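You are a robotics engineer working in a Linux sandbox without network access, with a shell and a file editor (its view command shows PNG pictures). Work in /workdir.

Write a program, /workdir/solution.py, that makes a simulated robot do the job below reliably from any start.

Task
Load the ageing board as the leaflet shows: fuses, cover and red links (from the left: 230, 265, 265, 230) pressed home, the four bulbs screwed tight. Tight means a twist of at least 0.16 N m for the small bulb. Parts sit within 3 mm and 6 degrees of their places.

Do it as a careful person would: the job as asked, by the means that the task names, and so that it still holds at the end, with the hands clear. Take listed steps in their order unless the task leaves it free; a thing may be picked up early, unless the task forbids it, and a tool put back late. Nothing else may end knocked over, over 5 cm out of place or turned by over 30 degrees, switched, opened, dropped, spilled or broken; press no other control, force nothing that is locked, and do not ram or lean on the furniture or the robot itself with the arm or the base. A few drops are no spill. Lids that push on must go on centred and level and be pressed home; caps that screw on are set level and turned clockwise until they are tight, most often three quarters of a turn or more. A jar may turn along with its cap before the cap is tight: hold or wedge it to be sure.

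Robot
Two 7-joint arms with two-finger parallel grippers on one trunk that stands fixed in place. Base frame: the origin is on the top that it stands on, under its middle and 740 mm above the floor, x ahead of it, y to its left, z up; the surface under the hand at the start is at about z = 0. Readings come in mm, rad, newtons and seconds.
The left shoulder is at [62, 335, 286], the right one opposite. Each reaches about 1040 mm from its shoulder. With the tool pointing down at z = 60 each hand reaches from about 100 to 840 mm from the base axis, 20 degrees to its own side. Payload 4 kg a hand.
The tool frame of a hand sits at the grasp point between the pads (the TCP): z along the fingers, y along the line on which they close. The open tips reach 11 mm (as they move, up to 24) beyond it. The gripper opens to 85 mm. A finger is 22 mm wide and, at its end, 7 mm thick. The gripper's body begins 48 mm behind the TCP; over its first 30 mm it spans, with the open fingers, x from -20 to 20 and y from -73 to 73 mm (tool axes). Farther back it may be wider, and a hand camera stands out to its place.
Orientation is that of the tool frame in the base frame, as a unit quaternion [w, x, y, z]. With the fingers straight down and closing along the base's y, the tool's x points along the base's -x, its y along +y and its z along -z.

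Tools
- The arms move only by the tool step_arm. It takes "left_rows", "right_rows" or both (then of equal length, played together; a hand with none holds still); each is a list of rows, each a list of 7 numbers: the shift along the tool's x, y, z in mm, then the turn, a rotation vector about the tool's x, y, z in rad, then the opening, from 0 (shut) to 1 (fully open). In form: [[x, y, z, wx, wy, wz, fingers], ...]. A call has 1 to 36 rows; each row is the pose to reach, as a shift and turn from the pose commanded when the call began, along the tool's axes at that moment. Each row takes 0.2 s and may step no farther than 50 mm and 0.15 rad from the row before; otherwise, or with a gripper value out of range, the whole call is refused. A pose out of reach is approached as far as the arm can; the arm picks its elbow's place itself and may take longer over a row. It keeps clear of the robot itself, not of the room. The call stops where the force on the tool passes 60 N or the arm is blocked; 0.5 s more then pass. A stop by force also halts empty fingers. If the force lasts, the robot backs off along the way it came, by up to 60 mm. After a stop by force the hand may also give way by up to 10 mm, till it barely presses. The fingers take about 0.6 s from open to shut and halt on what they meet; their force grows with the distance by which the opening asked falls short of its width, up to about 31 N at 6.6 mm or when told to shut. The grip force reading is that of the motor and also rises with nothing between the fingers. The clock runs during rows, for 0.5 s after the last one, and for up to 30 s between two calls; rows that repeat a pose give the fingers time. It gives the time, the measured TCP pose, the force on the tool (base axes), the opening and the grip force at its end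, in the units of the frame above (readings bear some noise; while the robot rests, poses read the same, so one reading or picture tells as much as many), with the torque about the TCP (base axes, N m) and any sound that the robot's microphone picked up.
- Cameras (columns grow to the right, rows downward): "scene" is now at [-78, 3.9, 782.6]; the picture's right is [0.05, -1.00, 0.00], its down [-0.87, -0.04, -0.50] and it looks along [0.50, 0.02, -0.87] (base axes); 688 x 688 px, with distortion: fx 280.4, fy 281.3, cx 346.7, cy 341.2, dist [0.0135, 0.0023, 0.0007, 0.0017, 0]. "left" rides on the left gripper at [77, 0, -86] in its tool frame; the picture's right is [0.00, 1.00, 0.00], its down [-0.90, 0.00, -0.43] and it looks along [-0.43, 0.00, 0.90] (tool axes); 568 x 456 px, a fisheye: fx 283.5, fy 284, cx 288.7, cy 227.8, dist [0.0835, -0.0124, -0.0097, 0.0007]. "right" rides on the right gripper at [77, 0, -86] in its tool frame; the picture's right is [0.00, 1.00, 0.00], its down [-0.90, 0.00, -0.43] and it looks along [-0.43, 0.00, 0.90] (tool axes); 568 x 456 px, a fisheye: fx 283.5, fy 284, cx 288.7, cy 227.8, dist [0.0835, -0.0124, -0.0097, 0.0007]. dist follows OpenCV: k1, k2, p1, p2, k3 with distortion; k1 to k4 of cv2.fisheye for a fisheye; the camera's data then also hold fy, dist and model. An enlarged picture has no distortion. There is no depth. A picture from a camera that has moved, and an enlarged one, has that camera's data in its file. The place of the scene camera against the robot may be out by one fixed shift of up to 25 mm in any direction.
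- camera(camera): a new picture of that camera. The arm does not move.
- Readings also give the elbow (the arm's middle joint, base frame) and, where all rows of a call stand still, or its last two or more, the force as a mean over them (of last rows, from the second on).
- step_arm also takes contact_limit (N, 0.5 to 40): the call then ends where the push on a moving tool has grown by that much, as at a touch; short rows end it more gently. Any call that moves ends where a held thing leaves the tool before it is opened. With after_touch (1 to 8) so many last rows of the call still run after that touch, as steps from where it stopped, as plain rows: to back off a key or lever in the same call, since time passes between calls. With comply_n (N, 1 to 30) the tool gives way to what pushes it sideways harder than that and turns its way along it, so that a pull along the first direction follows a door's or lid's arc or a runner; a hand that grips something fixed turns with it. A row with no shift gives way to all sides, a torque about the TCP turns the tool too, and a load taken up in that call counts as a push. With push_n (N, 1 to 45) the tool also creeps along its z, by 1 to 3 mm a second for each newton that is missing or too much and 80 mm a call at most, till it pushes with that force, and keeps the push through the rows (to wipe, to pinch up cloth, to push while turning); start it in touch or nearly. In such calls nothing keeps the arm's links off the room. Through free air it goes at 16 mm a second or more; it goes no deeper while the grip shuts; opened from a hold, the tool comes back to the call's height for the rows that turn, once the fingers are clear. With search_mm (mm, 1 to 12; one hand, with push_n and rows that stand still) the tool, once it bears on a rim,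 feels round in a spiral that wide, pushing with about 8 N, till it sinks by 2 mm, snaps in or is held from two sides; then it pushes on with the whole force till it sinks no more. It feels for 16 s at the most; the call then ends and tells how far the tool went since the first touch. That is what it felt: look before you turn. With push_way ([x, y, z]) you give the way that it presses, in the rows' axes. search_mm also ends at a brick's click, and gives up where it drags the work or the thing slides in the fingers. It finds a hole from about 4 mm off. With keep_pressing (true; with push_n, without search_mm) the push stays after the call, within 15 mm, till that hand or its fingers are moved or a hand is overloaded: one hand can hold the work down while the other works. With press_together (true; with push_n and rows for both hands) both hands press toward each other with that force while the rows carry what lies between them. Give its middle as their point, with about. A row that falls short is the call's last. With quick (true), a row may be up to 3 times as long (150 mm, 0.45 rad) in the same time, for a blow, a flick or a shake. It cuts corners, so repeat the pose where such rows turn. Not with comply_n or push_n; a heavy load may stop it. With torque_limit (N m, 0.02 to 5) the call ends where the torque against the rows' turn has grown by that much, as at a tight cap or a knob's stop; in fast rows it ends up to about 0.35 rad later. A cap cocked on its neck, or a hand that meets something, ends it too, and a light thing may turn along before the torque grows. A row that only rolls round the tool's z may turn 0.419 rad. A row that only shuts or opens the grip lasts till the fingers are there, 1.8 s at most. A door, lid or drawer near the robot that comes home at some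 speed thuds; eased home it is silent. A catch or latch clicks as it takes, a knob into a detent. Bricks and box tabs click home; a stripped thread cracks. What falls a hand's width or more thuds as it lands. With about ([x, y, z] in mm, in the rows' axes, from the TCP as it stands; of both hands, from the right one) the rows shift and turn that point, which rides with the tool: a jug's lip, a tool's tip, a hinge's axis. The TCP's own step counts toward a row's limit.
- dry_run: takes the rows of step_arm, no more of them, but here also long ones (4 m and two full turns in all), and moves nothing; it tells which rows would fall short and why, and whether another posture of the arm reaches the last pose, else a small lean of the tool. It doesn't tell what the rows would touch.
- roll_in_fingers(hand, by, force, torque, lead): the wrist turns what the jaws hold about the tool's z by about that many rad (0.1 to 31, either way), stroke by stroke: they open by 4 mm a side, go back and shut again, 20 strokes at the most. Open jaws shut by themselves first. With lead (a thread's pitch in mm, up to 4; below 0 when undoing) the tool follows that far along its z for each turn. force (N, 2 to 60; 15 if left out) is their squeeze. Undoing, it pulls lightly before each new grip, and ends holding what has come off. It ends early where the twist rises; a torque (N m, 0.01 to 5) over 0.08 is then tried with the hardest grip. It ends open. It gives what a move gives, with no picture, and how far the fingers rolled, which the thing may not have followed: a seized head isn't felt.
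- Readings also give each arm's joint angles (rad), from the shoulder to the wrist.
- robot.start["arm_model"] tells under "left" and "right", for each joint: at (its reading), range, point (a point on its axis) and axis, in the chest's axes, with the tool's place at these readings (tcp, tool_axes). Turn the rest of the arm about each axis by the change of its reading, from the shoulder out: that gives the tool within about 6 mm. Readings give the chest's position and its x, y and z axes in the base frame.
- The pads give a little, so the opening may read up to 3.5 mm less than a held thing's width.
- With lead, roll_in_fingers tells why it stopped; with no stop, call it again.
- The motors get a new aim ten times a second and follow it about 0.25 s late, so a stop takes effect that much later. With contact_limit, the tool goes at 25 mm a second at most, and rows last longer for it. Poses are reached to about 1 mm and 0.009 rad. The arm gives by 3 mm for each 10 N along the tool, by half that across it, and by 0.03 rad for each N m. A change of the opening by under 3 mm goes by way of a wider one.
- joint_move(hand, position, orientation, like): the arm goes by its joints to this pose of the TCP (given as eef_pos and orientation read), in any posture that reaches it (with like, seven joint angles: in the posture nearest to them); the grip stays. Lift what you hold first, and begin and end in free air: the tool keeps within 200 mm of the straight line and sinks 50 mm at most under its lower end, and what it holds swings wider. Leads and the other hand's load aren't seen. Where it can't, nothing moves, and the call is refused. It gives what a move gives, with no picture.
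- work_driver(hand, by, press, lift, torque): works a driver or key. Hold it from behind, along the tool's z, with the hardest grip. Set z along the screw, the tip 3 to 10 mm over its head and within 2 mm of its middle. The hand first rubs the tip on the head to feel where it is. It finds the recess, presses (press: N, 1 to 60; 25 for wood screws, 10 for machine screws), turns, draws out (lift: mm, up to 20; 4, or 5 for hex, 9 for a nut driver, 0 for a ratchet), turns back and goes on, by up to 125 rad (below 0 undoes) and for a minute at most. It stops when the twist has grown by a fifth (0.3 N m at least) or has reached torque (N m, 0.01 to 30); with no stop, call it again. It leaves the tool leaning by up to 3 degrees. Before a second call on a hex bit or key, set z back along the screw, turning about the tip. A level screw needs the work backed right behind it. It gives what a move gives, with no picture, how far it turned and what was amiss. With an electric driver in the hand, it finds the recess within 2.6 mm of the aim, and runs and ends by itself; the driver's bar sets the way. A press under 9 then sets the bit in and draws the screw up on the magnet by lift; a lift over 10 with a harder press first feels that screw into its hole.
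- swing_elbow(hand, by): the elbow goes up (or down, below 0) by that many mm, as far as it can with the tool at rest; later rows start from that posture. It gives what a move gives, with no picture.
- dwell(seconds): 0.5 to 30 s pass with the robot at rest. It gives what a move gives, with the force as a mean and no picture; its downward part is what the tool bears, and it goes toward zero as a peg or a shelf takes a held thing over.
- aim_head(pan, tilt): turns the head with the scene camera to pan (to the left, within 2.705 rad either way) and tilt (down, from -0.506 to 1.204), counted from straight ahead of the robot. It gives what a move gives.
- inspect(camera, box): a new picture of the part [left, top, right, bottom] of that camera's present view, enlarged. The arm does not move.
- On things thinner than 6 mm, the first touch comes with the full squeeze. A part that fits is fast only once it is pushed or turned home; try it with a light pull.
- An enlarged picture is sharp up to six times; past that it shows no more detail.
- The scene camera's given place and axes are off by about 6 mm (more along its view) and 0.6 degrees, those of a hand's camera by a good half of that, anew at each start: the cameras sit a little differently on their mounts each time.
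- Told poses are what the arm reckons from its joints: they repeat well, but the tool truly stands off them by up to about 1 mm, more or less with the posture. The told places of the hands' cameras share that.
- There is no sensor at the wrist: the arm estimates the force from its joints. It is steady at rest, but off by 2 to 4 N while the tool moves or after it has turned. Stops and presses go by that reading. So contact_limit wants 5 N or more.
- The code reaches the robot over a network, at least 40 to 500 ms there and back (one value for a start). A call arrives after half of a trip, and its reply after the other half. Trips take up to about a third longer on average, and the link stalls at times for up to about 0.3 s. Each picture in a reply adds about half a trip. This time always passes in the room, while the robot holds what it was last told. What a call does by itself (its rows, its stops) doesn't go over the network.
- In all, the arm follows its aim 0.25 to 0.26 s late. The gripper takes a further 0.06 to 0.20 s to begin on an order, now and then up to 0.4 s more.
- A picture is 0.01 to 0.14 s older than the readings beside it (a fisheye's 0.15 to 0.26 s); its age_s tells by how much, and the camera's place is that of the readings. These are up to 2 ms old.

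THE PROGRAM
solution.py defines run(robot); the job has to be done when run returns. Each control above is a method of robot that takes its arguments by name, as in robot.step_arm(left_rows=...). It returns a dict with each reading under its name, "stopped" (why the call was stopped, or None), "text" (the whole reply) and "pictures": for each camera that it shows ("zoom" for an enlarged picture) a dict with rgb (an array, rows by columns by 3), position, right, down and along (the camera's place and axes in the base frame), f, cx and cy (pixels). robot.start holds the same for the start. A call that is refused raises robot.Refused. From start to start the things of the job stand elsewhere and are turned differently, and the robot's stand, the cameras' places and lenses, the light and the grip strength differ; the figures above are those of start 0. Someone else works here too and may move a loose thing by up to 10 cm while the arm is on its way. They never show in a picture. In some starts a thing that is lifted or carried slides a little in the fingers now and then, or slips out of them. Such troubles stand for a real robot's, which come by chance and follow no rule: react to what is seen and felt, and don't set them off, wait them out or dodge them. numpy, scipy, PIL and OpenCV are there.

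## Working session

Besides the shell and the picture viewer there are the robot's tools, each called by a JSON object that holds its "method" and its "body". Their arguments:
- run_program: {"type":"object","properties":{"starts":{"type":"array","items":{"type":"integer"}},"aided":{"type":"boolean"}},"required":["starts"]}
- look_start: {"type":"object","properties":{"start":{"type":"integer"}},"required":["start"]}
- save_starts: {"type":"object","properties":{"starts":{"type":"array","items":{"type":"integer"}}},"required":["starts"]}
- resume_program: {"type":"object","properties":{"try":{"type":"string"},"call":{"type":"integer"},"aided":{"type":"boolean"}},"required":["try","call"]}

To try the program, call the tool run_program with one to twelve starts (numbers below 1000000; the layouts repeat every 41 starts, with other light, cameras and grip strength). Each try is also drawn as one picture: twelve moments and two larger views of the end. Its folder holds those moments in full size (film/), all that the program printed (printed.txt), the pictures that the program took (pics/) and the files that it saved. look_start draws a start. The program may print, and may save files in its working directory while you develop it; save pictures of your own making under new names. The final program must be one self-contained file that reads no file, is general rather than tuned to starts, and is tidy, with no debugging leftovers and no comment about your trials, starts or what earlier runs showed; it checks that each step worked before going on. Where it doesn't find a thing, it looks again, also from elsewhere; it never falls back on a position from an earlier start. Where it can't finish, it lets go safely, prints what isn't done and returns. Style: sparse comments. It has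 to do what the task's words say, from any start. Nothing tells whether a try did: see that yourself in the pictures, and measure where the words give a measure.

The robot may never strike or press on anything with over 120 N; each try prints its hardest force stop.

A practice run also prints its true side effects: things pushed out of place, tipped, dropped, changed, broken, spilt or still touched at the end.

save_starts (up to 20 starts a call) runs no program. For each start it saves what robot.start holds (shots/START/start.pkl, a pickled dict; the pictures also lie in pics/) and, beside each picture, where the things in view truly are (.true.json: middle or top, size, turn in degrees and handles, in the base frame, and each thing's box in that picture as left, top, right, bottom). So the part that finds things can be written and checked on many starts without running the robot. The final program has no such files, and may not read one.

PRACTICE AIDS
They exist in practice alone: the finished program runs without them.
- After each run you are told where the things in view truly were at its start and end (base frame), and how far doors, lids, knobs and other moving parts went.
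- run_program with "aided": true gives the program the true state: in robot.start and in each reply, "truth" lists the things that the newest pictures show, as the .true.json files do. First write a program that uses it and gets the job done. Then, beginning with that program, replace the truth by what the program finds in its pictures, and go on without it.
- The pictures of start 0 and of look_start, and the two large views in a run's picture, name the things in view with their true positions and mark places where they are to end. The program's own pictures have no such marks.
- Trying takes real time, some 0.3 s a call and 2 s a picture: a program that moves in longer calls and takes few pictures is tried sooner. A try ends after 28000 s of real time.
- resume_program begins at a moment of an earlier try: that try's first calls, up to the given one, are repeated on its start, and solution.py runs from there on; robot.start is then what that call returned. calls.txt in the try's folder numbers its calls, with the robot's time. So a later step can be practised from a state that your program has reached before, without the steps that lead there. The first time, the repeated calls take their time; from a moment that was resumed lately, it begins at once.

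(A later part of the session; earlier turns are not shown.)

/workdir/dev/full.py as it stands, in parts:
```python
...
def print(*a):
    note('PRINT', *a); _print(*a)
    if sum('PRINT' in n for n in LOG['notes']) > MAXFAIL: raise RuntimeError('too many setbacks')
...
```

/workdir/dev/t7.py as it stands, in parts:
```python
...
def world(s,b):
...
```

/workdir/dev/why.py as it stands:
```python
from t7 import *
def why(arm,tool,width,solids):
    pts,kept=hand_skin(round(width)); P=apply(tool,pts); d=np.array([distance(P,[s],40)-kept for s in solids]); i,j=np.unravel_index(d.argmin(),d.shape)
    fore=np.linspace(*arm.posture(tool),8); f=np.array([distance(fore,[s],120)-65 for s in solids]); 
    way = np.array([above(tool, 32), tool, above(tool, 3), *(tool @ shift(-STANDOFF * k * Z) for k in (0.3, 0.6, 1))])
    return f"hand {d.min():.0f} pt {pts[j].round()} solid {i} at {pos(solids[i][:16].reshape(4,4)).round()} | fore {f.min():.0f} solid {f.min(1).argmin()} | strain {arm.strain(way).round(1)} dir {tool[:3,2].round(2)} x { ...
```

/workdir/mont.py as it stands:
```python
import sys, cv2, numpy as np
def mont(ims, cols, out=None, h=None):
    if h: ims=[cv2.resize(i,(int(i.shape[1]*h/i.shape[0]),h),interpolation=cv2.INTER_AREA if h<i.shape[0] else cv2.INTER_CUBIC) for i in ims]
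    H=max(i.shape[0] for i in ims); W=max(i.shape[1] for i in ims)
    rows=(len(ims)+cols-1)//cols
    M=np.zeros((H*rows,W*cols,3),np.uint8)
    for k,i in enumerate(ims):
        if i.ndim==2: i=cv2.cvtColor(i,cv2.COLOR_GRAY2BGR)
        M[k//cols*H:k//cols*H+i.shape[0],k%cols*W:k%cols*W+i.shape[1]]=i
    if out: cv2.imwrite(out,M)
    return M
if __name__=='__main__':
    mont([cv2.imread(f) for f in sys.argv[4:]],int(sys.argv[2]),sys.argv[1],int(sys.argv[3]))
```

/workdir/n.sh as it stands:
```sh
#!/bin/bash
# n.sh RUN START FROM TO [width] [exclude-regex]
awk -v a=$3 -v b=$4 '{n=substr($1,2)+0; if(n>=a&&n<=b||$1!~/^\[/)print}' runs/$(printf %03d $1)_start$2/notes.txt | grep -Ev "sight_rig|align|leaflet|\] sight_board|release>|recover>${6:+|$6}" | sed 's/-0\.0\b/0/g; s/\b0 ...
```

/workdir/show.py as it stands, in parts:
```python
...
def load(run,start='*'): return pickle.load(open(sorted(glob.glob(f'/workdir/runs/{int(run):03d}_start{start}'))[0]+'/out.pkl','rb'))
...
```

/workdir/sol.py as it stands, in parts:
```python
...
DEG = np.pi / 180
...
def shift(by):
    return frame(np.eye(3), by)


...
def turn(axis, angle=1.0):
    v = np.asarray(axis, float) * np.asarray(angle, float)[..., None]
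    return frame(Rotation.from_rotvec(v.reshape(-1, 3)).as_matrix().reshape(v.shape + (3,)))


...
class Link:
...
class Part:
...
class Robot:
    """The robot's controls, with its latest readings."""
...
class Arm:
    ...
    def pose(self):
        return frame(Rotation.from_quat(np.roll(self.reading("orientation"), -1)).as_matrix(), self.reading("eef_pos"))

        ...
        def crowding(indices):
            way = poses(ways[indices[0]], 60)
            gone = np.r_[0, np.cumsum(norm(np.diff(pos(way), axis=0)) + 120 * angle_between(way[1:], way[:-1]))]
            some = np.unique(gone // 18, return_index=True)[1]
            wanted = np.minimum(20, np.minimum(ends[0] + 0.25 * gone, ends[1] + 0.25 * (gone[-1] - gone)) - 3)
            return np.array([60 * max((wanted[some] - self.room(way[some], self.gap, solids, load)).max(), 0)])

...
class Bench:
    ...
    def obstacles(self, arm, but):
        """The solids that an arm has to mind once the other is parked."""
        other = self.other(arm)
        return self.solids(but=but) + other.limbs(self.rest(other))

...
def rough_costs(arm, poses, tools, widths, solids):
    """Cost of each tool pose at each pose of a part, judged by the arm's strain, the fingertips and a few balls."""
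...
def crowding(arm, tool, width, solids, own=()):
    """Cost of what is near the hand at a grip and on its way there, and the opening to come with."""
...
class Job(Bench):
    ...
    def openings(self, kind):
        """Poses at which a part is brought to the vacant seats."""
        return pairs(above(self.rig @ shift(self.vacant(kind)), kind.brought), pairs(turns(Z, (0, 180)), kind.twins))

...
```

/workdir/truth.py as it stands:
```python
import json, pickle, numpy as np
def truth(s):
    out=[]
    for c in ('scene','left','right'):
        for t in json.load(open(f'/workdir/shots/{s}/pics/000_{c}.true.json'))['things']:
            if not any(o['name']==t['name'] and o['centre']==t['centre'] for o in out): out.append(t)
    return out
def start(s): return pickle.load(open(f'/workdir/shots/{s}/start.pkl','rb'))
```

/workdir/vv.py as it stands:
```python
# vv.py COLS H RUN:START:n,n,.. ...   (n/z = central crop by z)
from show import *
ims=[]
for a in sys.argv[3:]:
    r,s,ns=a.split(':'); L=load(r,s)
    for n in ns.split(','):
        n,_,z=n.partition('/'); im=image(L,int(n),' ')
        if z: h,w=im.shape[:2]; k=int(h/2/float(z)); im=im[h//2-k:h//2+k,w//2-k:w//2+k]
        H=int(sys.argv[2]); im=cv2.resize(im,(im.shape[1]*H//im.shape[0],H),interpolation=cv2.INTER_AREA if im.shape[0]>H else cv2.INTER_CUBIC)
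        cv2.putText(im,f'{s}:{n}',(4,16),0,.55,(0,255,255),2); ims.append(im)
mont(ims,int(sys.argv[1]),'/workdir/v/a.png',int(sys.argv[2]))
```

```bash
cd /workdir; for s in 25 26 36 13 28 30; do tail -n1 runs/015_start$s/notes.txt; done; ./n.sh 15 26 270 412 150 "fit|lower|press|confirm|sight_hold|put_down" | grep -E "plan|pick>" ; cat > dev/t14.py <<'EOF'
from why import *
class Q: start=start(26)
b=Job(Robot(Q)); world(26,b)
b.loose=[q for q in b.loose if q.kind is Bulb]
b.seated=[Part(k,b.rig@shift(s)) for k in (Fuse,Cover,Link) for s in k.seats][:-1]
p=Part(Link,shift([393.5,-350.7,6.5])@turn(np.array([-101.1,41.5,101.1])*DEG)); b.loose.append(p)
for arm in b.arms:
    solids=b.obstacles(arm,p); seats=b.openings(Link); grips=Link.grips
    r1=rough_costs(arm,seats,grips.tool,grips.width,solids); r0=rough_costs(arm,p.pose[None],grips.tool,grips.width,solids)[0]
    tot=r1.min(0)+r0+grips.cost
    for g in np.argsort(tot)[:5]:
        if tot[g]>99: break
        G=grips[g]; print(arm.name,G.width,tot[g].round(1))
        for T in p.pose, seats[r1[:,g].argmin()]: print('   ',round(crowding(arm,T@G.tool,G.width,solids)[0],1),why(arm,T@G.tool,G.width,solids))
EOF
cd dev; python3 t14.py
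```

```text
[476 v106] wall 1356 cpu 211
[619 v135] wall 1381 cpu 287
[395 v87] wall 1025 cpu 131
[371 v81] wall 1080 cpu 131
[368 v87] wall 1033 cpu 251
[382 v85] wall 1103 cpu 144
[291 v72] plan_seating False
[291 v72] plan_staging right cost 8.1 g1.1 w30 open 46 lean 1,1 to [ 453. -411. 6.]
[291 v72] pick> link[453 -351 6.5 -100.6 42.1 100.6] 0.78
[310 v76] plan_seating False
[310 v76] plan_staging right cost 9.1 g1.9 w30 open 46 lean 4,4 to [ 393. -351. 6.]
[310 v76] pick> link[452.9 -410.4 6.5 -35.3 -84.9 -35.3] 0.76
[326 v79] plan_seating False
[326 v79] plan_staging right cost 9 g1.2 w30 open 46 lean 0,0 to [ 453. -411. 6.]
[326 v79] pick> link[393.9 -351 6.5 -69.8 69 69.8] 0.82
[342 v82] plan_seating False
[342 v82] plan_staging right cost 7.9 g1.5 w30 open 46 lean 0,0 to [ 393. -351. 6.]
[342 v82] pick> link[452.6 -410.9 6.5 -100.9 41.7 100.9] 0.82
[358 v85] plan_seating False
[358 v85] plan_staging right cost 11.3 g1.8 w30 open 46 lean 10,10 to [ 393. -351. 6.]
[358 v85] pick> link[394.7 -351.7 6.5 -34.5 -85.1 -34.5] 0.82
[375 v88] plan_seating False
[375 v88] plan_staging right cost 8.5 g1.8 w30 open 46 lean 2,2 to [ 453. -351. 6.]
[375 v88] pick> link[393.3 -350 6.5 -69 -69.5 -69] 0.93
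[393 v92] plan_seating False
[393 v92] plan_staging right cost 8.8 g1.3 w30 open 46 lean 3,3 to [ 453. -411. 6.]
[393 v92] pick> link[451.8 -348.7 6.5 -35.1 -84.9 -35.1] 0.72
[411 v96] plan_seating False
[411 v96] plan_staging right cost 7.6 g1.1 w30 open 46 lean 0,0 to [ 393. -351. 6.]
[411 v96] pick> link[453.5 -410.6 6.5 -100.9 41.7 100.9] 0.73
left 30.0 5.5
    0.0 hand 1 pt [-11. -22.  23.] solid 7 at [ 285. -835.  -25.] | fore 55 solid 0 | strain [0.8 0.8 0.8 0.8 0.8 0.8] dir [ 0.36 -0.35 -0.87] x [ 0.62 -0.61  0.5 ]
    inf hand 2 pt [ 11. -22.  23.] solid 10 at [187. -80.  40.] | fore -65 solid 2 | strain [3.3 3.3 3.3 3.3 3.3 3.4] dir [ 0.87  0.   -0.5 ] x [-0.5   0.   -0.87]
left 30.0 7.7
    0.0 hand 4 pt [-11. -22.  23.] solid 7 at [ 285. -835.  -25.] | fore 55 solid 0 | strain [0.8 0.8 0.8 0.8 0.8 0.8] dir [ 0.36 -0.35 -0.87] x [ 0.62 -0.61  0.5 ]
    inf hand 0 pt [  7. -22.  23.] solid 10 at [187. -80.  40.] | fore -65 solid 2 | strain [3.3 3.3 3.3 3.3 3.3 3.4] dir [ 0.87  0.   -0.5 ] x [-0.5   0.   -0.87]
left 30.0 7.8
    0.0 hand 2 pt [-11. -22.  23.] solid 7 at [ 285. -835.  -25.] | fore 55 solid 0 | strain [1.8 2.3 2.2 2.3 2.3 2.3] dir [ 0.41 -0.4  -0.82] x [ 0.58 -0.58  0.57]
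    inf hand 1 pt [ 11. -22.  23.] solid 10 at [187. -80.  40.] | fore -60 solid 2 | strain [3.1 3.1 3.1 3.1 3.1 3.2] dir [ 0.82  0.   -0.57] x [-0.57  0.   -0.82]
left 30.0 8.8
    0.0 hand 4 pt [-11. -22.  23.] solid 7 at [ 285. -835.  -25.] | fore 55 solid 0 | strain [1.7 2.2 2.2 2.2 2.2 2.2] dir [ 0.41 -0.4  -0.82] x [ 0.58 -0.58  0.57]
    inf hand 1 pt [  7. -22.  23.] solid 10 at [187. -80.  40.] | fore -61 solid 2 | strain [3.1 3.1 3.1 3.1 3.2 3.2] dir [ 0.82  0.   -0.57] x [-0.57  0.   -0.82]
left 30.0 9.2
    0.0 hand 2 pt [-11. -22.  23.] solid 7 at [ 285. -835.  -25.] | fore 55 solid 0 | strain [3.5 4.  3.9 4.  4.  4.1] dir [ 0.46 -0.45 -0.77] x [ 0.55 -0.54  0.64]
    inf hand -0 pt [  7. -22.  23.] solid 10 at [187. -80.  40.] | fore -48 solid 2 | strain [2.9 2.9 2.9 2.9 2.9 3. ] dir [ 0.77  0.   -0.64] x [-0.64  0.   -0.77]
```

```bash
cd /workdir; ./n.sh 15 26 150 292 150 "fit|lower|press|confirm|sight_hold|put_down" | grep -E "link|plan" | cut -c1-150 | tail -32
```

```text
[163 v46] plan_seating left cost 1.7 g0.4 w10 open 26 lean 10,10 to [245. -80. 65.]
[186 v50] plan_seating False
[186 v50] plan_staging left cost 10.5 g2.4 w30 open 46 lean 32,32 to [ 453. -351. 6.]
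[186 v50] pick> link[348.8 -324 12.5 -58.1 75.7 58.1] 0.83
[193 v51] pick gap 31.6 link[349.1 -323.9 12.5 -60 74.7 60] 0.83 hold [-12.4 0 19.5 0 -121.5 0]
[197 v51] examine> link[453.1 -351 6.5 -100.8 42.2 100.7] 0.83
[203 v53] record link[453.5 -351.1 6.5 -34.8 -85 -34.8] 0.74S; link[388.3 -292.1 26 0 0 19.4] 0.99S
[205 v54] record link[453.4 -351.3 6.5 -34.7 -85.1 -34.7] 0.77S; link[388.2 -292.3 26 0 0 19.3] 1.00S
[205 v54] plan_seating False
[205 v54] plan_staging right cost 10.4 g1.3 w30 open 46 lean 3,3 to [ 453. -351. 6.]
[205 v54] pick> link[453.4 -351.3 6.5 -34.7 -85.1 -34.7] 0.77
[213 v55] pick gap 30 link[453.4 -351.5 6.5 -34.6 -85.1 -34.6] 0.77 hold [0.2 0 18.6 130.8 0 -123.6]
[217 v55] plan_seating right cost 0 g0 w13 open 29 lean 0,0 to [187. -49. 59.]
[217 v55] pick> link[388.2 -292.3 26 0 0 19.3] 1.00
[224 v56] pick gap 13.2 link[388.4 -292.5 26 0 0 19] 1.00 hold [0 0 15.3 127.3 -127.3 0]
[241 v59] examine> link[256.4 -509.5 26 0 0 52.9] 1.00
[246 v61] record link[255.8 -509.7 26 0 0 54.2] 1.00S
[246 v61] plan_seating right cost 0.7 g0 w13 open 29 lean 10,10 to [187. 50. 59.]
[246 v61] pick> link[255.8 -509.7 26 0 0 54.2] 1.00
[253 v62] pick gap 12.8 link[255.7 -509.8 26 0 0 54.2] 1.00 hold [0.5 0 14.9 122 -122 -10.7]
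[263 v64] examine> link[110.8 -41 31.3 0 0 -164.8] 1.00
[268 v66] record link[108.2 -31.3 26 0 0 17.8] 1.00S
[268 v66] plan_seating right cost 2.8 g2 w30 open 46 lean 15,15 to [ 187. -129. 59.]
[268 v66] pick> link[108.2 -31.3 26 0 0 17.8] 1.00
[275 v67] pick gap 30 link[108.8 -31.2 26 0 0 18.4] 1.00 hold [-0.5 0 27.5 178.5 0 -23.5]
[284 v69] examine> link[452.6 -351.6 6.4 -35.4 -84.5 -35.4] 0.77
[289 v71] record link[453.2 -350.7 6.5 -35.2 -84.9 -35.2] 0.74S
[291 v72] record link[453 -351 6.5 -100.6 42.1 100.6] 0.78S
[291 v72] plan_seating False
[291 v72] plan_staging right cost 8.1 g1.1 w30 open 46 lean 1,1 to [ 453. -411. 6.]
[291 v72] pick> link[453 -351 6.5 -100.6 42.1 100.6] 0.78
```

```bash
cd /workdir; ./n.sh 15 28 15 75 150 "fit|lower|press|confirm|sight_hold|put_down|record" | head -40; python3 show.py 15:28 c 22 34
```

```text
[26 v12] TRAVEL the arm fell short [377.7 -75.6 185.5 -68.9 166.3 0]
[26 v12] PRINT could not look at [ 25. -200. 9.]: the arm fell short
[26 v12] untwist> [3.06 -1.068 1.576 1.468 1.066 1.613 0.525]
[27 v12] TRAVEL the arm fell short [276.3 -48.5 186 -68.9 166.3 0]
[27 v12] PRINT could not look at [ 55. -380. 9.]: the arm fell short
[27 v12] untwist> [3.063 -0.956 1.632 1.393 0.951 1.618 0.609]
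[28 v12] TRAVEL the arm fell short [276.3 -48.5 186 -68.9 166.3 0]
[28 v12] PRINT could not look at [ 25. -80. 9.]: the arm fell short
[28 v12] untwist> [3.058 -0.904 1.674 1.37 0.895 1.6 0.653]
[29 v12] TRAVEL the arm fell short [276.3 -48.5 186 -68.9 166.3 0]
[29 v12] PRINT could not look at [ 25. -290. 9.]: the arm fell short
[29 v12] untwist> [3.06 -0.902 1.639 1.337 0.901 1.646 0.649]
[30 v12] TRAVEL the arm fell short [276.3 -48.5 186 -68.9 166.3 0]
[30 v12] PRINT could not look at [ 145. -380. 9.]: the arm fell short
[30 v12] examine> fuse[249.7 -127.4 5.2 0 0 -59.6] 0.98
[30 v12] untwist> [3.063 -0.892 1.635 1.309 0.895 1.669 0.663]
[31 v12] TRAVEL the arm fell short [276.3 -48.5 186 -68.9 166.3 0]
[31 v12] PRINT fuse: the arm fell short
[32 v12] examine> fuse[249.7 -127.4 5.2 0 0 -59.6] 0.98
[32 v12] untwist> [3.063 -0.888 1.585 1.265 0.904 1.724 0.66]
[33 v12] TRAVEL the arm fell short [409.7 41.5 176.1 94.8 -141.9 18.7]
[33 v12] PRINT fuse: the arm fell short
[34 v12] examine> fuse[249.7 -127.4 5.2 0 0 -59.6] 0.98
[35 v12] TRAVEL the arm fell short [409.7 41.5 176.1 94.8 -141.9 18.7]
[35 v12] PRINT fuse: the arm fell short
[36 v12] examine> fuse[249.7 -127.4 5.2 0 0 -59.6] 0.98
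[36 v12] untwist> [3.06 -0.864 1.578 1.227 0.894 1.749 0.681]
[48 v17] plan_seating left cost 4.2 g1.1 w10.3 open 14.3 lean 0,0 to [295. 30. 57.]
[48 v17] pick> fuse[249.7 -126.8 5.2 0 0 120.5] 0.83
[56 v18] pick gap 9.9 fuse[249.9 -126.9 5.2 0 0 120.3] 0.83 hold [6.6 0 19.5 -127.3 -127.3 0]
[69 v19] centre> 
<run_path>.Setback: the grip is not right

During handling of the above exception another exception occurred:

Traceback (most recent call last):
 File "solution.py" line 1813 in run
 try: main(robot)
 ~~~~^^^^^^^
 File "solution.py" line 1771 in run
22 inspect {'camera': 'right', 'box': [0, 0, 384, 384]}
23 r 98.5 31  [395.5, -634.2, 340.0] q [-0.4, 0.4, 0.6, 1.3, -0.2, 1.5, 0.6] ez 678 F [-3, 0, -1] g 85.1 
24 r 102.3 15  [-167.4, -716.0, 371.7] q [-1.4, 0.4, 1.1, 1.3, -0.4, 1.6, 0.4] ez 663 F [-1, -1, 0] g 85.1 
25 l 109.8 21  [526.0, 471.0, 258.2] q [2.2, -0.7, 2.0, 1.4, 0.6, 1.4, 0.4] ez 610 F [0, 3, 2] g 85.1 
26 l 112.9 15  [475.4, 37.6, 204.1] q [3.1, -1.1, 1.6, 1.5, 1.1, 1.6, 0.5] ez 494 F [1, 2, -1] g 85.1 {'left hand out of reach, approached as far as the arm can': 'row 11 (row 11: joint 1 at its end (1 is at the shoulder); short by 20.0 mm and 0.052 rad)'}
27 l 119.0 5  [475.8, 38.9, 245.8] q [3.1, -1.0, 1.6, 1.4, 1.0, 1.6, 0.6] ez 534 F [0, 3, 0] g 85.1 {'left hand out of reach, approached as far as the arm can': 'row 3 (row 3: joint 1 at its end (1 is at the shoulder); short by 42.0 mm and 0.0 rad)'}
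28 l 121.9 4  [476.9, 39.7, 260.5] q [3.1, -0.9, 1.7, 1.4, 0.9, 1.6, 0.7] ez 551 F [0, 1, 0] g 85.1 {'left hand out of reach, approached as far as the arm can': 'row 2 (row 2: joint 1 at its end (1 is at the shoulder); short by 28.0 mm and 0.0 rad)'}
29 l 127.3 4  [477.3, 40.4, 275.8] q [3.1, -0.9, 1.6, 1.3, 0.9, 1.6, 0.6] ez 552 F [-1, 1, -1] g 85.1 {'left hand out of reach, approached as far as the arm can': 'row 2 (row 2: joint 1 at its end (1 is at the shoulder); short by 20.0 mm and 0.0 rad)'}
30 l 131.2 4  [478.7, 40.9, 285.8] q [3.1, -0.9, 1.6, 1.3, 0.9, 1.7, 0.7] ez 555 F [0, 2, 1] g 85.1 {'left hand out of reach, approached as far as the arm can': 'row 2 (row 2: joint 1 at its end (1 is at the shoulder); short by 16.0 mm and 0.0 rad)'}
31 l 135.2 4  [478.0, 42.0, 302.9] q [3.1, -0.9, 1.6, 1.3, 0.9, 1.7, 0.7] ez 565 F [0, 3, 1] g 85.1 {'left hand out of reach, approached as far as the arm can': 'row 2 (row 2: joint 1 at its end (1 is at the shoulder); short by 6.0 mm and 0.0 rad)'}
32 l 136.5 3  [478.9, 42.3, 308.6] q [3.1, -0.9, 1.6, 1.3, 0.9, 1.7, 0.7] ez 556 F [0, 2, -2] g 85.1 
33 l 139.6 3  [480.1, 42.6, 314.3] q [3.1, -0.9, 1.6, 1.3, 0.9, 1.7, 0.7] ez 559 F [-1, 2, 0] g 85.1 {'left hand out of reach, approached as far as the arm can': 'row 2 (row 2: joint 1 at its end (1 is at the shoulder); short by 10.0 mm and 0.017 rad)'}
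34 l 140.8 3  [480.5, 43.0, 318.8] q [3.1, -0.8, 1.7, 1.2, 0.8, 1.7, 0.7] ez 574 F [0, 2, -2] g 85.1 
```

```bash
cd /workdir; python3 show.py 15:28 c 1 25 | grep -E "^[0-9]+ l " | cut -c1-120; python3 show.py 15:28 c 35 42 | cut -c1-150; python3 - <<'EOF'
import pickle,glob,numpy as np
np.set_printoptions(precision=2,suppress=True,linewidth=200)
L=pickle.load(open('runs/015_start28/out.pkl','rb')); print(L['start']['left_joint angles'],L['start']['left_eef_pos'], L['start']['arm_model']['left']['range'])
for f in sorted(glob.glob('runs/01[45]*/out.pkl')):
    L=pickle.load(open(f,'rb')); o=f[5:16]
    for h in('left','right'):
        q=np.array([c['r'][h+'_joint angles'] for c in L['calls'] if h+'_rows' in c['args']])
        o+=f" {h[0]} q1 {abs(q[:,0]).max():.1f} q2min {q[:,1].min():.1f} q3 {abs(q[:,2]).max():.1f} q5 {abs(q[:,4]).max():.1f} q6min {q[:,5].min():.1f} q7 {abs(q[:,6]).max():.1f} |"
    print(o)
EOF
```

```text
1 l 1.4 4  [426.5, 336.5, 369.7] q [2.1, -0.7, 1.3, 1.6, 0.7, 1.8, 2.4] ez 617 F [3, 2, 0] g 85.1 
2 l 6.3 21  [250.1, 693.1, 370.9] q [1.2, -0.4, 1.8, 1.4, 0.4, 1.6, 1.1] ez 669 F [0, 3, 1] g 85.1 
3 l 10.9 20  [-167.0, 719.6, 370.5] q [0.6, -0.4, 2.5, 1.3, 0.2, 1.6, -0.1] ez 680 F [1, 3, 0] g 85.1 
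25 l 109.8 21  [526.0, 471.0, 258.2] q [2.2, -0.7, 2.0, 1.4, 0.6, 1.4, 0.4] ez 610 F [0, 3, 2] g 85.1 
35 l 143.7 14  [481.4, 43.2, 321.7] q [3.1, -0.8, 1.6, 1.2, 0.8, 1.7, 0.7] ez 575 F [-1, 1, 1] g 85.1 {'left hand out of reach, approached as far as t
36 l 145.1 3  [481.6, 44.5, 326.5] q [3.1, -0.9, 1.6, 1.2, 0.9, 1.7, 0.7] ez 564 F [2, 3, 0] g 85.1 
37 l 148.6 3  [482.0, 44.4, 331.1] q [3.1, -0.8, 1.6, 1.2, 0.9, 1.7, 0.7] ez 569 F [0, 2, 2] g 85.1 
38 l 156.4 joint_move {'position': [442.23459565024234, 211.69191733546415, 400.0], 'like': [np.float64(0.3), 0.3, 0, 1.3, 0, 1.5, 0], 'orientation': 
39 l 160.8 18  [275.7, -49.2, 187.2] q [0.7, 0.5, -0.5, 1.7, 0.3, 1.0, 1.0] ez 659 F [-1, 2, 0] g 85.1 
40 inspect {'camera': 'left', 'box': [118, 52, 456, 390]}
41 l 167.6 14  [340.2, 52.9, 184.6] q [0.7, 0.3, -0.1, 1.9, 0.1, 0.9, -0.0] ez 681 F [-1, 4, 1] g 85.1 
42 inspect {'camera': 'left', 'box': [214, 0, 568, 354]}
[2.101, -0.73, 1.339, 1.696, 0.709, 1.628, 2.354] [426.6, 337.1, 316.4] [[-3.05433, 3.05433], [-2.19911, 2.19911], [-3.05433, 3.05433], [0.03491, 2.53073], [-3.05433, 3.05433], [-2.04204, 2.04204], [-3.05433, 3.05433]]
014_start12 l q1 2.2 q2min 0.3 q3 1.4 q5 1.1 q6min 0.4 q7 2.4 | r q1 1.7 q2min 0.2 q3 1.6 q5 1.0 q6min 0.4 q7 2.0 |
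014_start17 l q1 1.7 q2min 0.2 q3 1.3 q5 1.1 q6min 0.5 q7 2.7 | r q1 1.7 q2min 0.3 q3 1.4 q5 0.9 q6min 0.5 q7 1.8 |
014_start25 l q1 1.5 q2min 0.2 q3 1.0 q5 0.8 q6min 0.5 q7 2.5 | r q1 1.5 q2min 0.2 q3 1.0 q5 0.8 q6min 0.4 q7 1.3 |
014_start26 l q1 2.1 q2min 0.2 q3 1.5 q5 0.8 q6min 0.1 q7 2.4 | r q1 1.7 q2min 0.2 q3 1.1 q5 1.2 q6min 0.4 q7 2.0 |
014_start36 l q1 1.6 q2min 0.2 q3 1.1 q5 1.4 q6min 0.2 q7 2.5 | r q1 1.7 q2min 0.1 q3 1.2 q5 2.0 q6min -0.2 q7 1.9 |
014_start6/ l q1 2.3 q2min 0.2 q3 1.5 q5 0.9 q6min 0.3 q7 2.4 | r q1 1.6 q2min 0.1 q3 1.2 q5 0.9 q6min 0.4 q7 1.5 |
015_start13 l q1 1.8 q2min 0.2 q3 1.2 q5 0.6 q6min 0.4 q7 2.5 | r q1 1.6 q2min 0.3 q3 1.2 q5 0.7 q6min 0.4 q7 2.4 |
015_start25 l q1 1.5 q2min 0.2 q3 1.1 q5 0.8 q6min 0.4 q7 2.5 | r q1 1.7 q2min 0.2 q3 1.1 q5 0.8 q6min 0.4 q7 1.7 |
015_start26 l q1 2.1 q2min 0.3 q3 1.2 q5 0.5 q6min 0.4 q7 2.4 | r q1 1.5 q2min 0.2 q3 1.2 q5 1.0 q6min 0.4 q7 1.5 |
015_start28 l q1 3.1 q2min -1.1 q3 2.5 q5 1.1 q6min 0.6 q7 2.4 | r q1 1.7 q2min 0.2 q3 1.1 q5 0.9 q6min 0.3 q7 2.0 |
015_start30 l q1 1.5 q2min 0.2 q3 1.0 q5 0.9 q6min 0.4 q7 2.4 | r q1 1.7 q2min 0.3 q3 1.0 q5 0.6 q6min 0.5 q7 1.8 |
015_start36 l q1 2.1 q2min 0.2 q3 1.2 q5 1.0 q6min 0.2 q7 2.5 | r q1 1.4 q2min 0.1 q3 1.1 q5 0.9 q6min 0.8 q7 1.6 |
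```

```bash
cd /workdir; python3 - <<'EOF'
from truth import start
import numpy as np
for s in list(range(41))+[41,43,47,88]:
    S=start(s)
    for h in('left','right'):
        q=np.array(S[h+'_joint angles'])
        if q[1]<0.12 or abs(q[2])>1.6 or abs(q[4])>1.3 or q[5]<0.3 or abs(q[6])>2.8: print(s,h,q.round(2),S[h+'_eef_pos'])
EOF
n=$(grep "PRINT bulb" runs/015_start28/notes.txt | head -1 | sed 's/^\[\([0-9]*\).*/\1/'); ./n.sh 15 28 $((n-14)) $((n+25)) 170 | head -30;  n=$(grep "PRINT bulb" runs/015_start30/notes.txt | head -1 | sed 's/^\[\([0-9]*\).*/\1/'); ./n.sh 15 30 $((n-12)) $((n+25)) 170
```

```text
3 right [ 2.24 -0.5   1.39  1.62  0.5   1.62  2.29] [393.2, -239.0, 364.6]
5 right [ 2.06 -0.51  1.26  1.7   0.48  1.61  2.33] [373.2, -268.6, 361.0]
9 right [ 2.1  -0.56  1.29  1.79  0.54  1.53  2.26] [374.2, -267.5, 325.6]
21 right [ 2.1  -0.5   1.3   1.69  0.48  1.6   2.32] [378.4, -261.0, 359.2]
28 left [ 2.1  -0.73  1.34  1.7   0.71  1.63  2.35] [426.6, 337.1, 316.4]
33 left [-1.49  0.1   0.08  1.74 -0.01  1.3  -1.56] [62.3, 676.2, 309.2]
38 left [-0.93  0.1   0.37  1.72 -0.04  1.33 -1.84] [169.5, 662.4, 318.8]
39 left [ 1.92 -0.72  1.19  1.68  0.66  1.73  2.43] [392.4, 376.2, 352.7]
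41 right [ 2.14 -0.5   1.34  1.68  0.49  1.58  2.31] [383.7, -253.8, 356.4]
[340 v80] confirm> 
[341 v81] fit sight_board [ 0.7 -0.6 0.3] 0.1 [1.]
[341 v81] fit sits [-0.9 -0.7 0.2] 2.4 [1.]
[341 v81] examine> bulb[314 495.9 22.4 -74.9 -65.5 -74.9] 0.89
[347 v83] record bulb[313.6 495.9 22.4 -76.5 -64.3 -76.5] 1.00S
[347 v83] plan_seating False
[347 v83] plan_staging left cost 6.6 g1 w26.4 open 42.4 lean 29,29 to [445. 280. 22.]
[347 v83] pick> bulb[313.6 495.9 22.4 -76.5 -64.3 -76.5] 1.00
[350 v84] fit approach [ 0.4 -0.7 0. ] 0.1 [0.94]
[352 v84] lower short 0.9 at [307.7 459.2 37.3] F [1.2 0.6 -0.1]
[354 v84] PRINT bulb: the grip is not right
[355 v84] examine> bulb[314 495.3 22.4 -76.5 -64.4 -76.5] 1.00
[360 v86] record bulb[313.5 496.3 22.4 -76.8 -64.1 -76.8] 0.95S
[360 v86] plan_seating False
[360 v86] plan_staging left cost 6.6 g1 w26.4 open 42.4 lean 152,28 to [505. 280. 22.]
[360 v86] pick> bulb[313.5 496.3 22.4 -76.8 -64.1 -76.8] 0.95
[363 v87] fit approach [-0. -0.5 0. ] 0.4 [0.88]
[365 v87] lower short 1 at [302.7 461. 37.4] F [1.4 1.7 0.2]
[368 v87] PRINT bulb: the grip is not right
[368 v87] CRASH the grip is not right")
<run_path>.Setback: the grip is not right

During handling of the above exception another exception occurred:

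Traceback (most recent call last):
 File "solution.py" line 1813 in run
 try: main(robot)
 ~~~~^^^^^^^
 File "solution.py" line 1771 in run
 job.work()
[247 v57] fit sight_board [-0.1 0.2 0. ] 0.3 [0.93]
[247 v57] fit sits [-0.2 0.1 0. ] 0.3 [0.97]
[247 v57] examine> bulb[218.8 162.5 27 -2.3 -75.1 -3] 1.00
[252 v59] record bulb[159.6 114.4 61 0 0 26] 0.94S; bulb[219.1 162.9 25.2 -2.9 -77.2 -3.6] 0.98S
[252 v59] plan_seating False
[252 v59] plan_staging right cost 9.7 g3.6 w45 open 61 lean 12,1 to [ 444. -241. 22.]
[252 v59] pick> bulb[219.1 162.9 25.2 -2.9 -77.2 -3.6] 0.98
[255 v60] fit approach [1.7 0.1 0. ] 0.5 [0.93]
[257 v60] lower short 0.8 at [208.2 166.3 43.6] F [-1 0.5 0]
[259 v60] PRINT bulb: the grip is not right
[260 v60] examine> bulb[220.8 162.9 25.2 -2.5 -77.2 -3.2] 0.98
[265 v62] record bulb[160 114.5 61 0 0 160.2] 0.94S; bulb[218.6 162.3 25.2 -0.3 -77.3 -0.3] 0.96S
[265 v62] plan_seating False
[265 v62] plan_staging left cost 8.9 g3.3 w45 open 61 lean 25,12 to [447. 359. 22.]
[265 v62] pick> bulb[218.6 162.3 25.2 -0.3 -77.3 -0.3] 0.96
[270 v63] fit approach [0.9 0.3 0. ] 0.6 [0.98]
[272 v63] lower short 0.5 at [209. 165.9 45.3] F [1.4 -0.7 -0.1]
[274 v63] pick gap 46.4 bulb[219.5 162.6 25.2 -0.7 -77.2 -0.9] 0.96 hold [19.8 0 14.3 113.1 0 -140]
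[274 v63] put_down> 
[276 v63] lower short 1.8 at [435.4 346.8 41.8] F [-0.8 -1.2 1.6]
[278 v63] examine> bulb[446.9 358.3 23.6 35.2 -85 35.5] 0.96
[283 v65] record bulb[448.2 365 26.2 38.8 -68.8 49.7] 0.97S
[283 v65] plan_seating left cost 2.8 g0.5 w45 open 61 lean 21,60 to [358. 90. 108.]
[283 v65] pick> bulb[448.2 365 26.2 38.8 -68.8 49.7] 0.97
```

```bash
cd /workdir; python3 show.py 15:28 c 351 355 | cut -c1-150;python3 show.py 15:28 c 365 368 | cut -c1-150; python3 show.py 15:30 c 256 260 | cut -c1-150; grep -h "pick gap" runs/01[45]*/notes.txt | grep bulb | awk '{print $5}' | sort -n | uniq -c | tr '\n' ';'; n=$(grep "PRINT fuse: the grip" runs/015_start25/notes.txt | head -1 | sed 's/^\[\([0-9]*\).*/\1/'); echo; ./n.sh 15 25 $((n-10)) $((n+1)) 170; python3 show.py 15:25 c $((n-2)) $n; python3 vv.py 3 380 15:28:84,87 15:30:60
```

```text
351 l 930.3 3  [310.5, 474.7, 63.5] q [-0.6, 0.7, 0.3, 2.0, -0.5, 1.0, -0.1] ez 613 F [0, -1, -1] g 42.2 
352 l 932.1 3 {'contact_limit': 15} [307.7, 459.2, 37.3] q [-0.6, 0.7, 0.3, 2.1, -0.6, 0.9, -0.1] ez 600 F [1, 1, 0] g 42.2 
353 l 933.9 1  [307.7, 459.3, 37.7] q [-0.6, 0.7, 0.3, 2.1, -0.6, 0.9, -0.1] ez 600 F [2, -1, -1] g 30.0 
354 l 934.9 1  [307.7, 459.2, 37.7] q [-0.6, 0.7, 0.3, 2.1, -0.6, 0.9, -0.1] ez 600 F [2, 0, -1] g 42.6 
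355 l 936.2 3  [307.8, 459.6, 77.9] q [-0.6, 0.6, 0.3, 2.1, -0.5, 1.0, -0.1] ez 626 F [2, -2, -1] g 42.6 
365 l 959.4 3 {'contact_limit': 15} [302.7, 461.0, 37.4] q [-0.8, 0.7, 0.2, 2.2, -0.8, 0.8, 0.4] ez 605 F [1, 2, 0] g 42.2 
366 l 960.6 3  [303.2, 462.4, 37.6] q [-0.8, 0.7, 0.2, 2.2, -0.8, 0.8, 0.4] ez 603 F [0, 0, 2] g 42.2 
367 l 962.4 1  [303.2, 462.2, 37.6] q [-0.8, 0.7, 0.2, 2.2, -0.8, 0.8, 0.4] ez 603 F [0, 0, 1] g 31.2 
368 l 963.9 1  [303.2, 462.2, 37.6] q [-0.8, 0.7, 0.2, 2.2, -0.8, 0.8, 0.4] ez 603 F [1, 0, 0] g 42.9 
256 r 567.3 3  [215.7, 172.9, 72.7] q [1.2, 0.9, 0.0, 1.2, -0.2, 1.3, -1.3] ez 531 F [-1, 0, -1] g 61.1 
257 r 569.1 3 {'contact_limit': 15} [208.2, 166.3, 43.6] q [1.2, 1.0, 0.0, 1.2, -0.2, 1.2, -1.3] ez 523 F [-1, 0, 0] g 61.1 
258 r 570.7 1  [207.2, 168.3, 45.1] q [1.2, 1.0, 0.0, 1.2, -0.2, 1.2, -1.3] ez 524 F [-3, 4, 1] g 47.4 
259 r 571.8 1  [208.5, 166.4, 43.9] q [1.2, 1.0, 0.0, 1.2, -0.2, 1.2, -1.3] ez 524 F [-2, 1, 0] g 60.5 
260 r 573.0 3  [208.0, 166.8, 83.8] q [1.2, 0.9, 0.0, 1.2, -0.2, 1.3, -1.4] ez 543 F [-1, 1, -1] g 60.5 
      1 26.0;      2 44.0;      3 44.3;      5 44.4;      3 44.5;      8 44.8;      4 44.9;      4 45.0;      1 45.1;      1 46.4;
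[44 v16] lower short 0.3 at [295.4 89.7 80.7] F [0.6 0.8 0.4]
[45 v16] press (26,) at [296.8 90.2 74.8] F [-0.8 -7.5 26.1] snap None
[46 v16] confirm> 
[47 v17] fit sight_board [ 0.2 -0.1 0.3] 0 [0.89]
[47 v17] fit sits [ 0.2 1. -0. ] 0.3 [1.]
[47 v17] plan_seating False
[47 v17] plan_staging right cost 4.6 g3.2 w38 open 54 lean 3,3 to [445. 120. 5.]
[47 v17] pick> fuse[341.4 -246.4 11.1 0 0 -120.1] 0.81
[50 v18] fit approach [-0.4 -0.6 0. ] 2.8 [0.62]
[52 v18] lower short 0.6 at [ 343.8 -238.7 30.8] F [-0.7 0.4 -0.7]
[54 v18] PRINT fuse: the grip is not right
[55 v18] examine> fuse[482.6 -410.1 5.2 0 0 91.5] 0.83
52 r 155.4 3 {'contact_limit': 15} [343.8, -238.7, 30.8] q [0.5, 0.6, 0.1, 2.3, 0.2, 0.4, 0.8] ez 637 F [-1, 0, -1] g 53.6 
53 r 156.9 1  [344.2, -238.5, 30.6] q [0.5, 0.6, 0.1, 2.3, 0.2, 0.4, 0.8] ez 637 F [1, 1, -1] g 10.0 
54 r 158.3 1  [343.7, -238.6, 30.6] q [0.5, 0.6, 0.1, 2.3, 0.2, 0.4, 0.8] ez 637 F [0, 1, -1] g 54.0 
```

View /workdir/v/a.png

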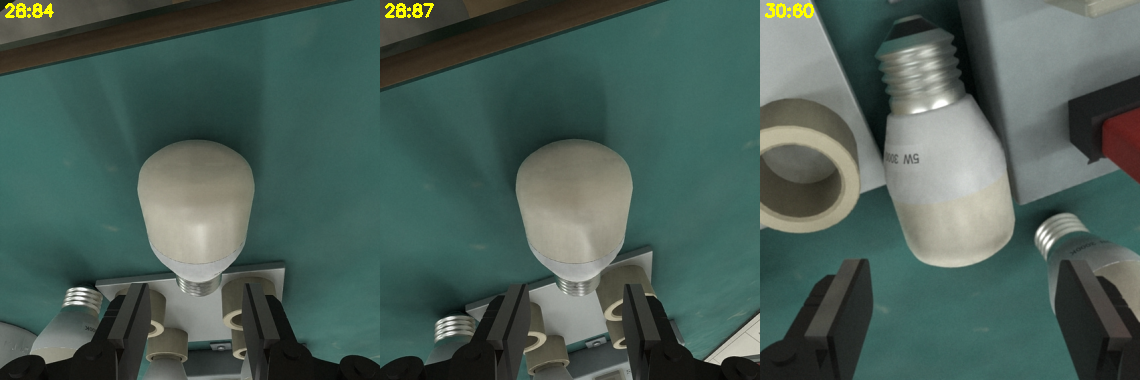

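```bash
cd /workdir; ./n.sh 15 28 312 342 150 "record|examine"; echo; grep -n "\[237. -79\|\[237. -80\| -79.  *59\| -80.  *59" runs/015_start30/notes.txt | cut -c1-120; grep -h "fit sits" runs/015_start30/notes.txt | sed -n 6,9p; grep -h "press (22" runs/015_start30/notes.txt | cut -c1-150
```

```text
[312 v75] fit sight_hold [-0.4 0. 0.3] 0 [1.]
[312 v75] fit sight_hold [ 0.4 0. -0.2] 0.7 [1.]
[312 v75] sight_hold [3.3 0 19 171.7 0 -54.1] gap 30 mount [ 76.9 1.24 -85.8 ]
[312 v75] fit sight_board [ 0.8 -0.2 0. ] 0.1 [0.99]
[316 v75] lower short 4 at [245.3 100.5 81.5] F [-2.6 -1.9 5.5]
[317 v75] press (22,) at [245. 100.3 76.7] F [-0.7 -1.3 -0.5] snap stopped in row 8 (right hand): it sank and bears again or is held from two sides; t
[319 v75] confirm> 
[320 v76] fit sight_board [ 0.4 -0.4 0. ] 0 [1.]
[320 v76] fit sits [-0.4 0.3 -0. ] 0.3 [1.]
[325 v78] plan_seating right cost 3.3 g1.1 w30 open 46 lean 35,35 to [237. 200. 59.]
[325 v78] pick> link[93.1 -4.2 26 0 0 -150.1] 1.00
[328 v79] fit approach [-0.7 -0.7 0. ] 0.6 [1.]
[330 v79] lower short 0.6 at [103.5 1.5 44.9] F [-0.4 -0.1 0.8]
[332 v79] pick gap 30 link[92.4 -4.9 26 0 0 -149.5] 1.00 hold [0.4 0 23.1 0 -145 0]
[334 v80] fit sight_hold [-0.3 0. 0.2] 0 [1.]
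[334 v80] fit sight_hold [-0.3 -0. 0.2] 0.2 [1.]
[334 v80] sight_hold [0 0 23.1 0 -145 0] gap 30 mount [ 76.9 1.27 -85.8 ]
[334 v80] fit sight_board [ 1. 0.3 -0.3] 0.1 [0.98]
[337 v80] lower short 5 at [250. 199.4 83.4] F [-3.2 -3 6]
[338 v80] press (22,) at [249.2 197.5 78.7] F [-0.4 1.2 -1] snap stopped in row 8 (right hand): it sank and bears again or is held from two sides; the
[340 v80] confirm> 
[341 v81] fit sight_board [ 0.7 -0.6 0.3] 0.1 [1.]
[341 v81] fit sits [-0.9 -0.7 0.2] 2.4 [1.]
<run_path>.Setback: the grip is not right

During handling of the above exception another exception occurred:

Traceback (most recent call last):
 File "solution.py" line 1813 in run
 try: main(robot)
 ~~~~^^^^^^^
 File "solution.py" line 1771 in run
 job.work()
 ~~~~~~~~^^
 File "solution.py" line 1760 in work
 print(f"{kind.name}: {why}")
 ~~~~~^^^^^^^^^^^^^^^^^^^^^^^
 File "solution.py" line 1850 in print
 if sum('PRINT' in n for n in LOG['notes']) > MAXFAIL: raise RuntimeError('too many setbacks')
 ^^^^^^^^^^^^^^^^^^^^^^^^^^^^^^^^^^^^^^^
RuntimeError: too many setbacks


153:[193 v46] plan_seating right cost 2.6 g1.0 w13.0 open 29.0 lean 30,30 to [237. -79.  59.]
[188 v44]   fit sits [ 0.1 -0.2  0. ] 0.1 [1.]
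[209 v49]   fit sits [-0.3 -1.   0.1] 0.2 [0.95]
[231 v54]   fit sits [ 0.1 -0.3  0. ] 0.1 [1.]
[247 v57]   fit sits [-0.2  0.1  0. ] 0.3 [0.97]
[161 v38] press (22,) at [295.  -33.1  85.2] F [-0.2, 0.8, 2.0] snap stopped in row 6 (left hand): it sank and bears again, or is held from two sides;
[185 v43] press (22,) at [237.1  98.2  78.7] F [0.3, 0.6, -1.4] snap stopped in row 8 (right hand): it sank and bears again, or is held from two sides
[206 v48] press (22,) at [235.2 -64.3  77.4] F [0.2, 0.1, -3.1] snap stopped in row 8 (right hand): it sank and bears again, or is held from two sides
[228 v53] press (22,) at [237.3  -0.1  75.7] F [0.6, -0.4, 0.0] snap stopped in row 8 (right hand): it sank and bears again, or is held from two sides
[244 v56] press (22,) at [ 236.3 -136.1   74.1] F [0.3, 0.9, 1.6] snap stopped in row 8 (right hand): it sank and bears again, or is held from two sid
```

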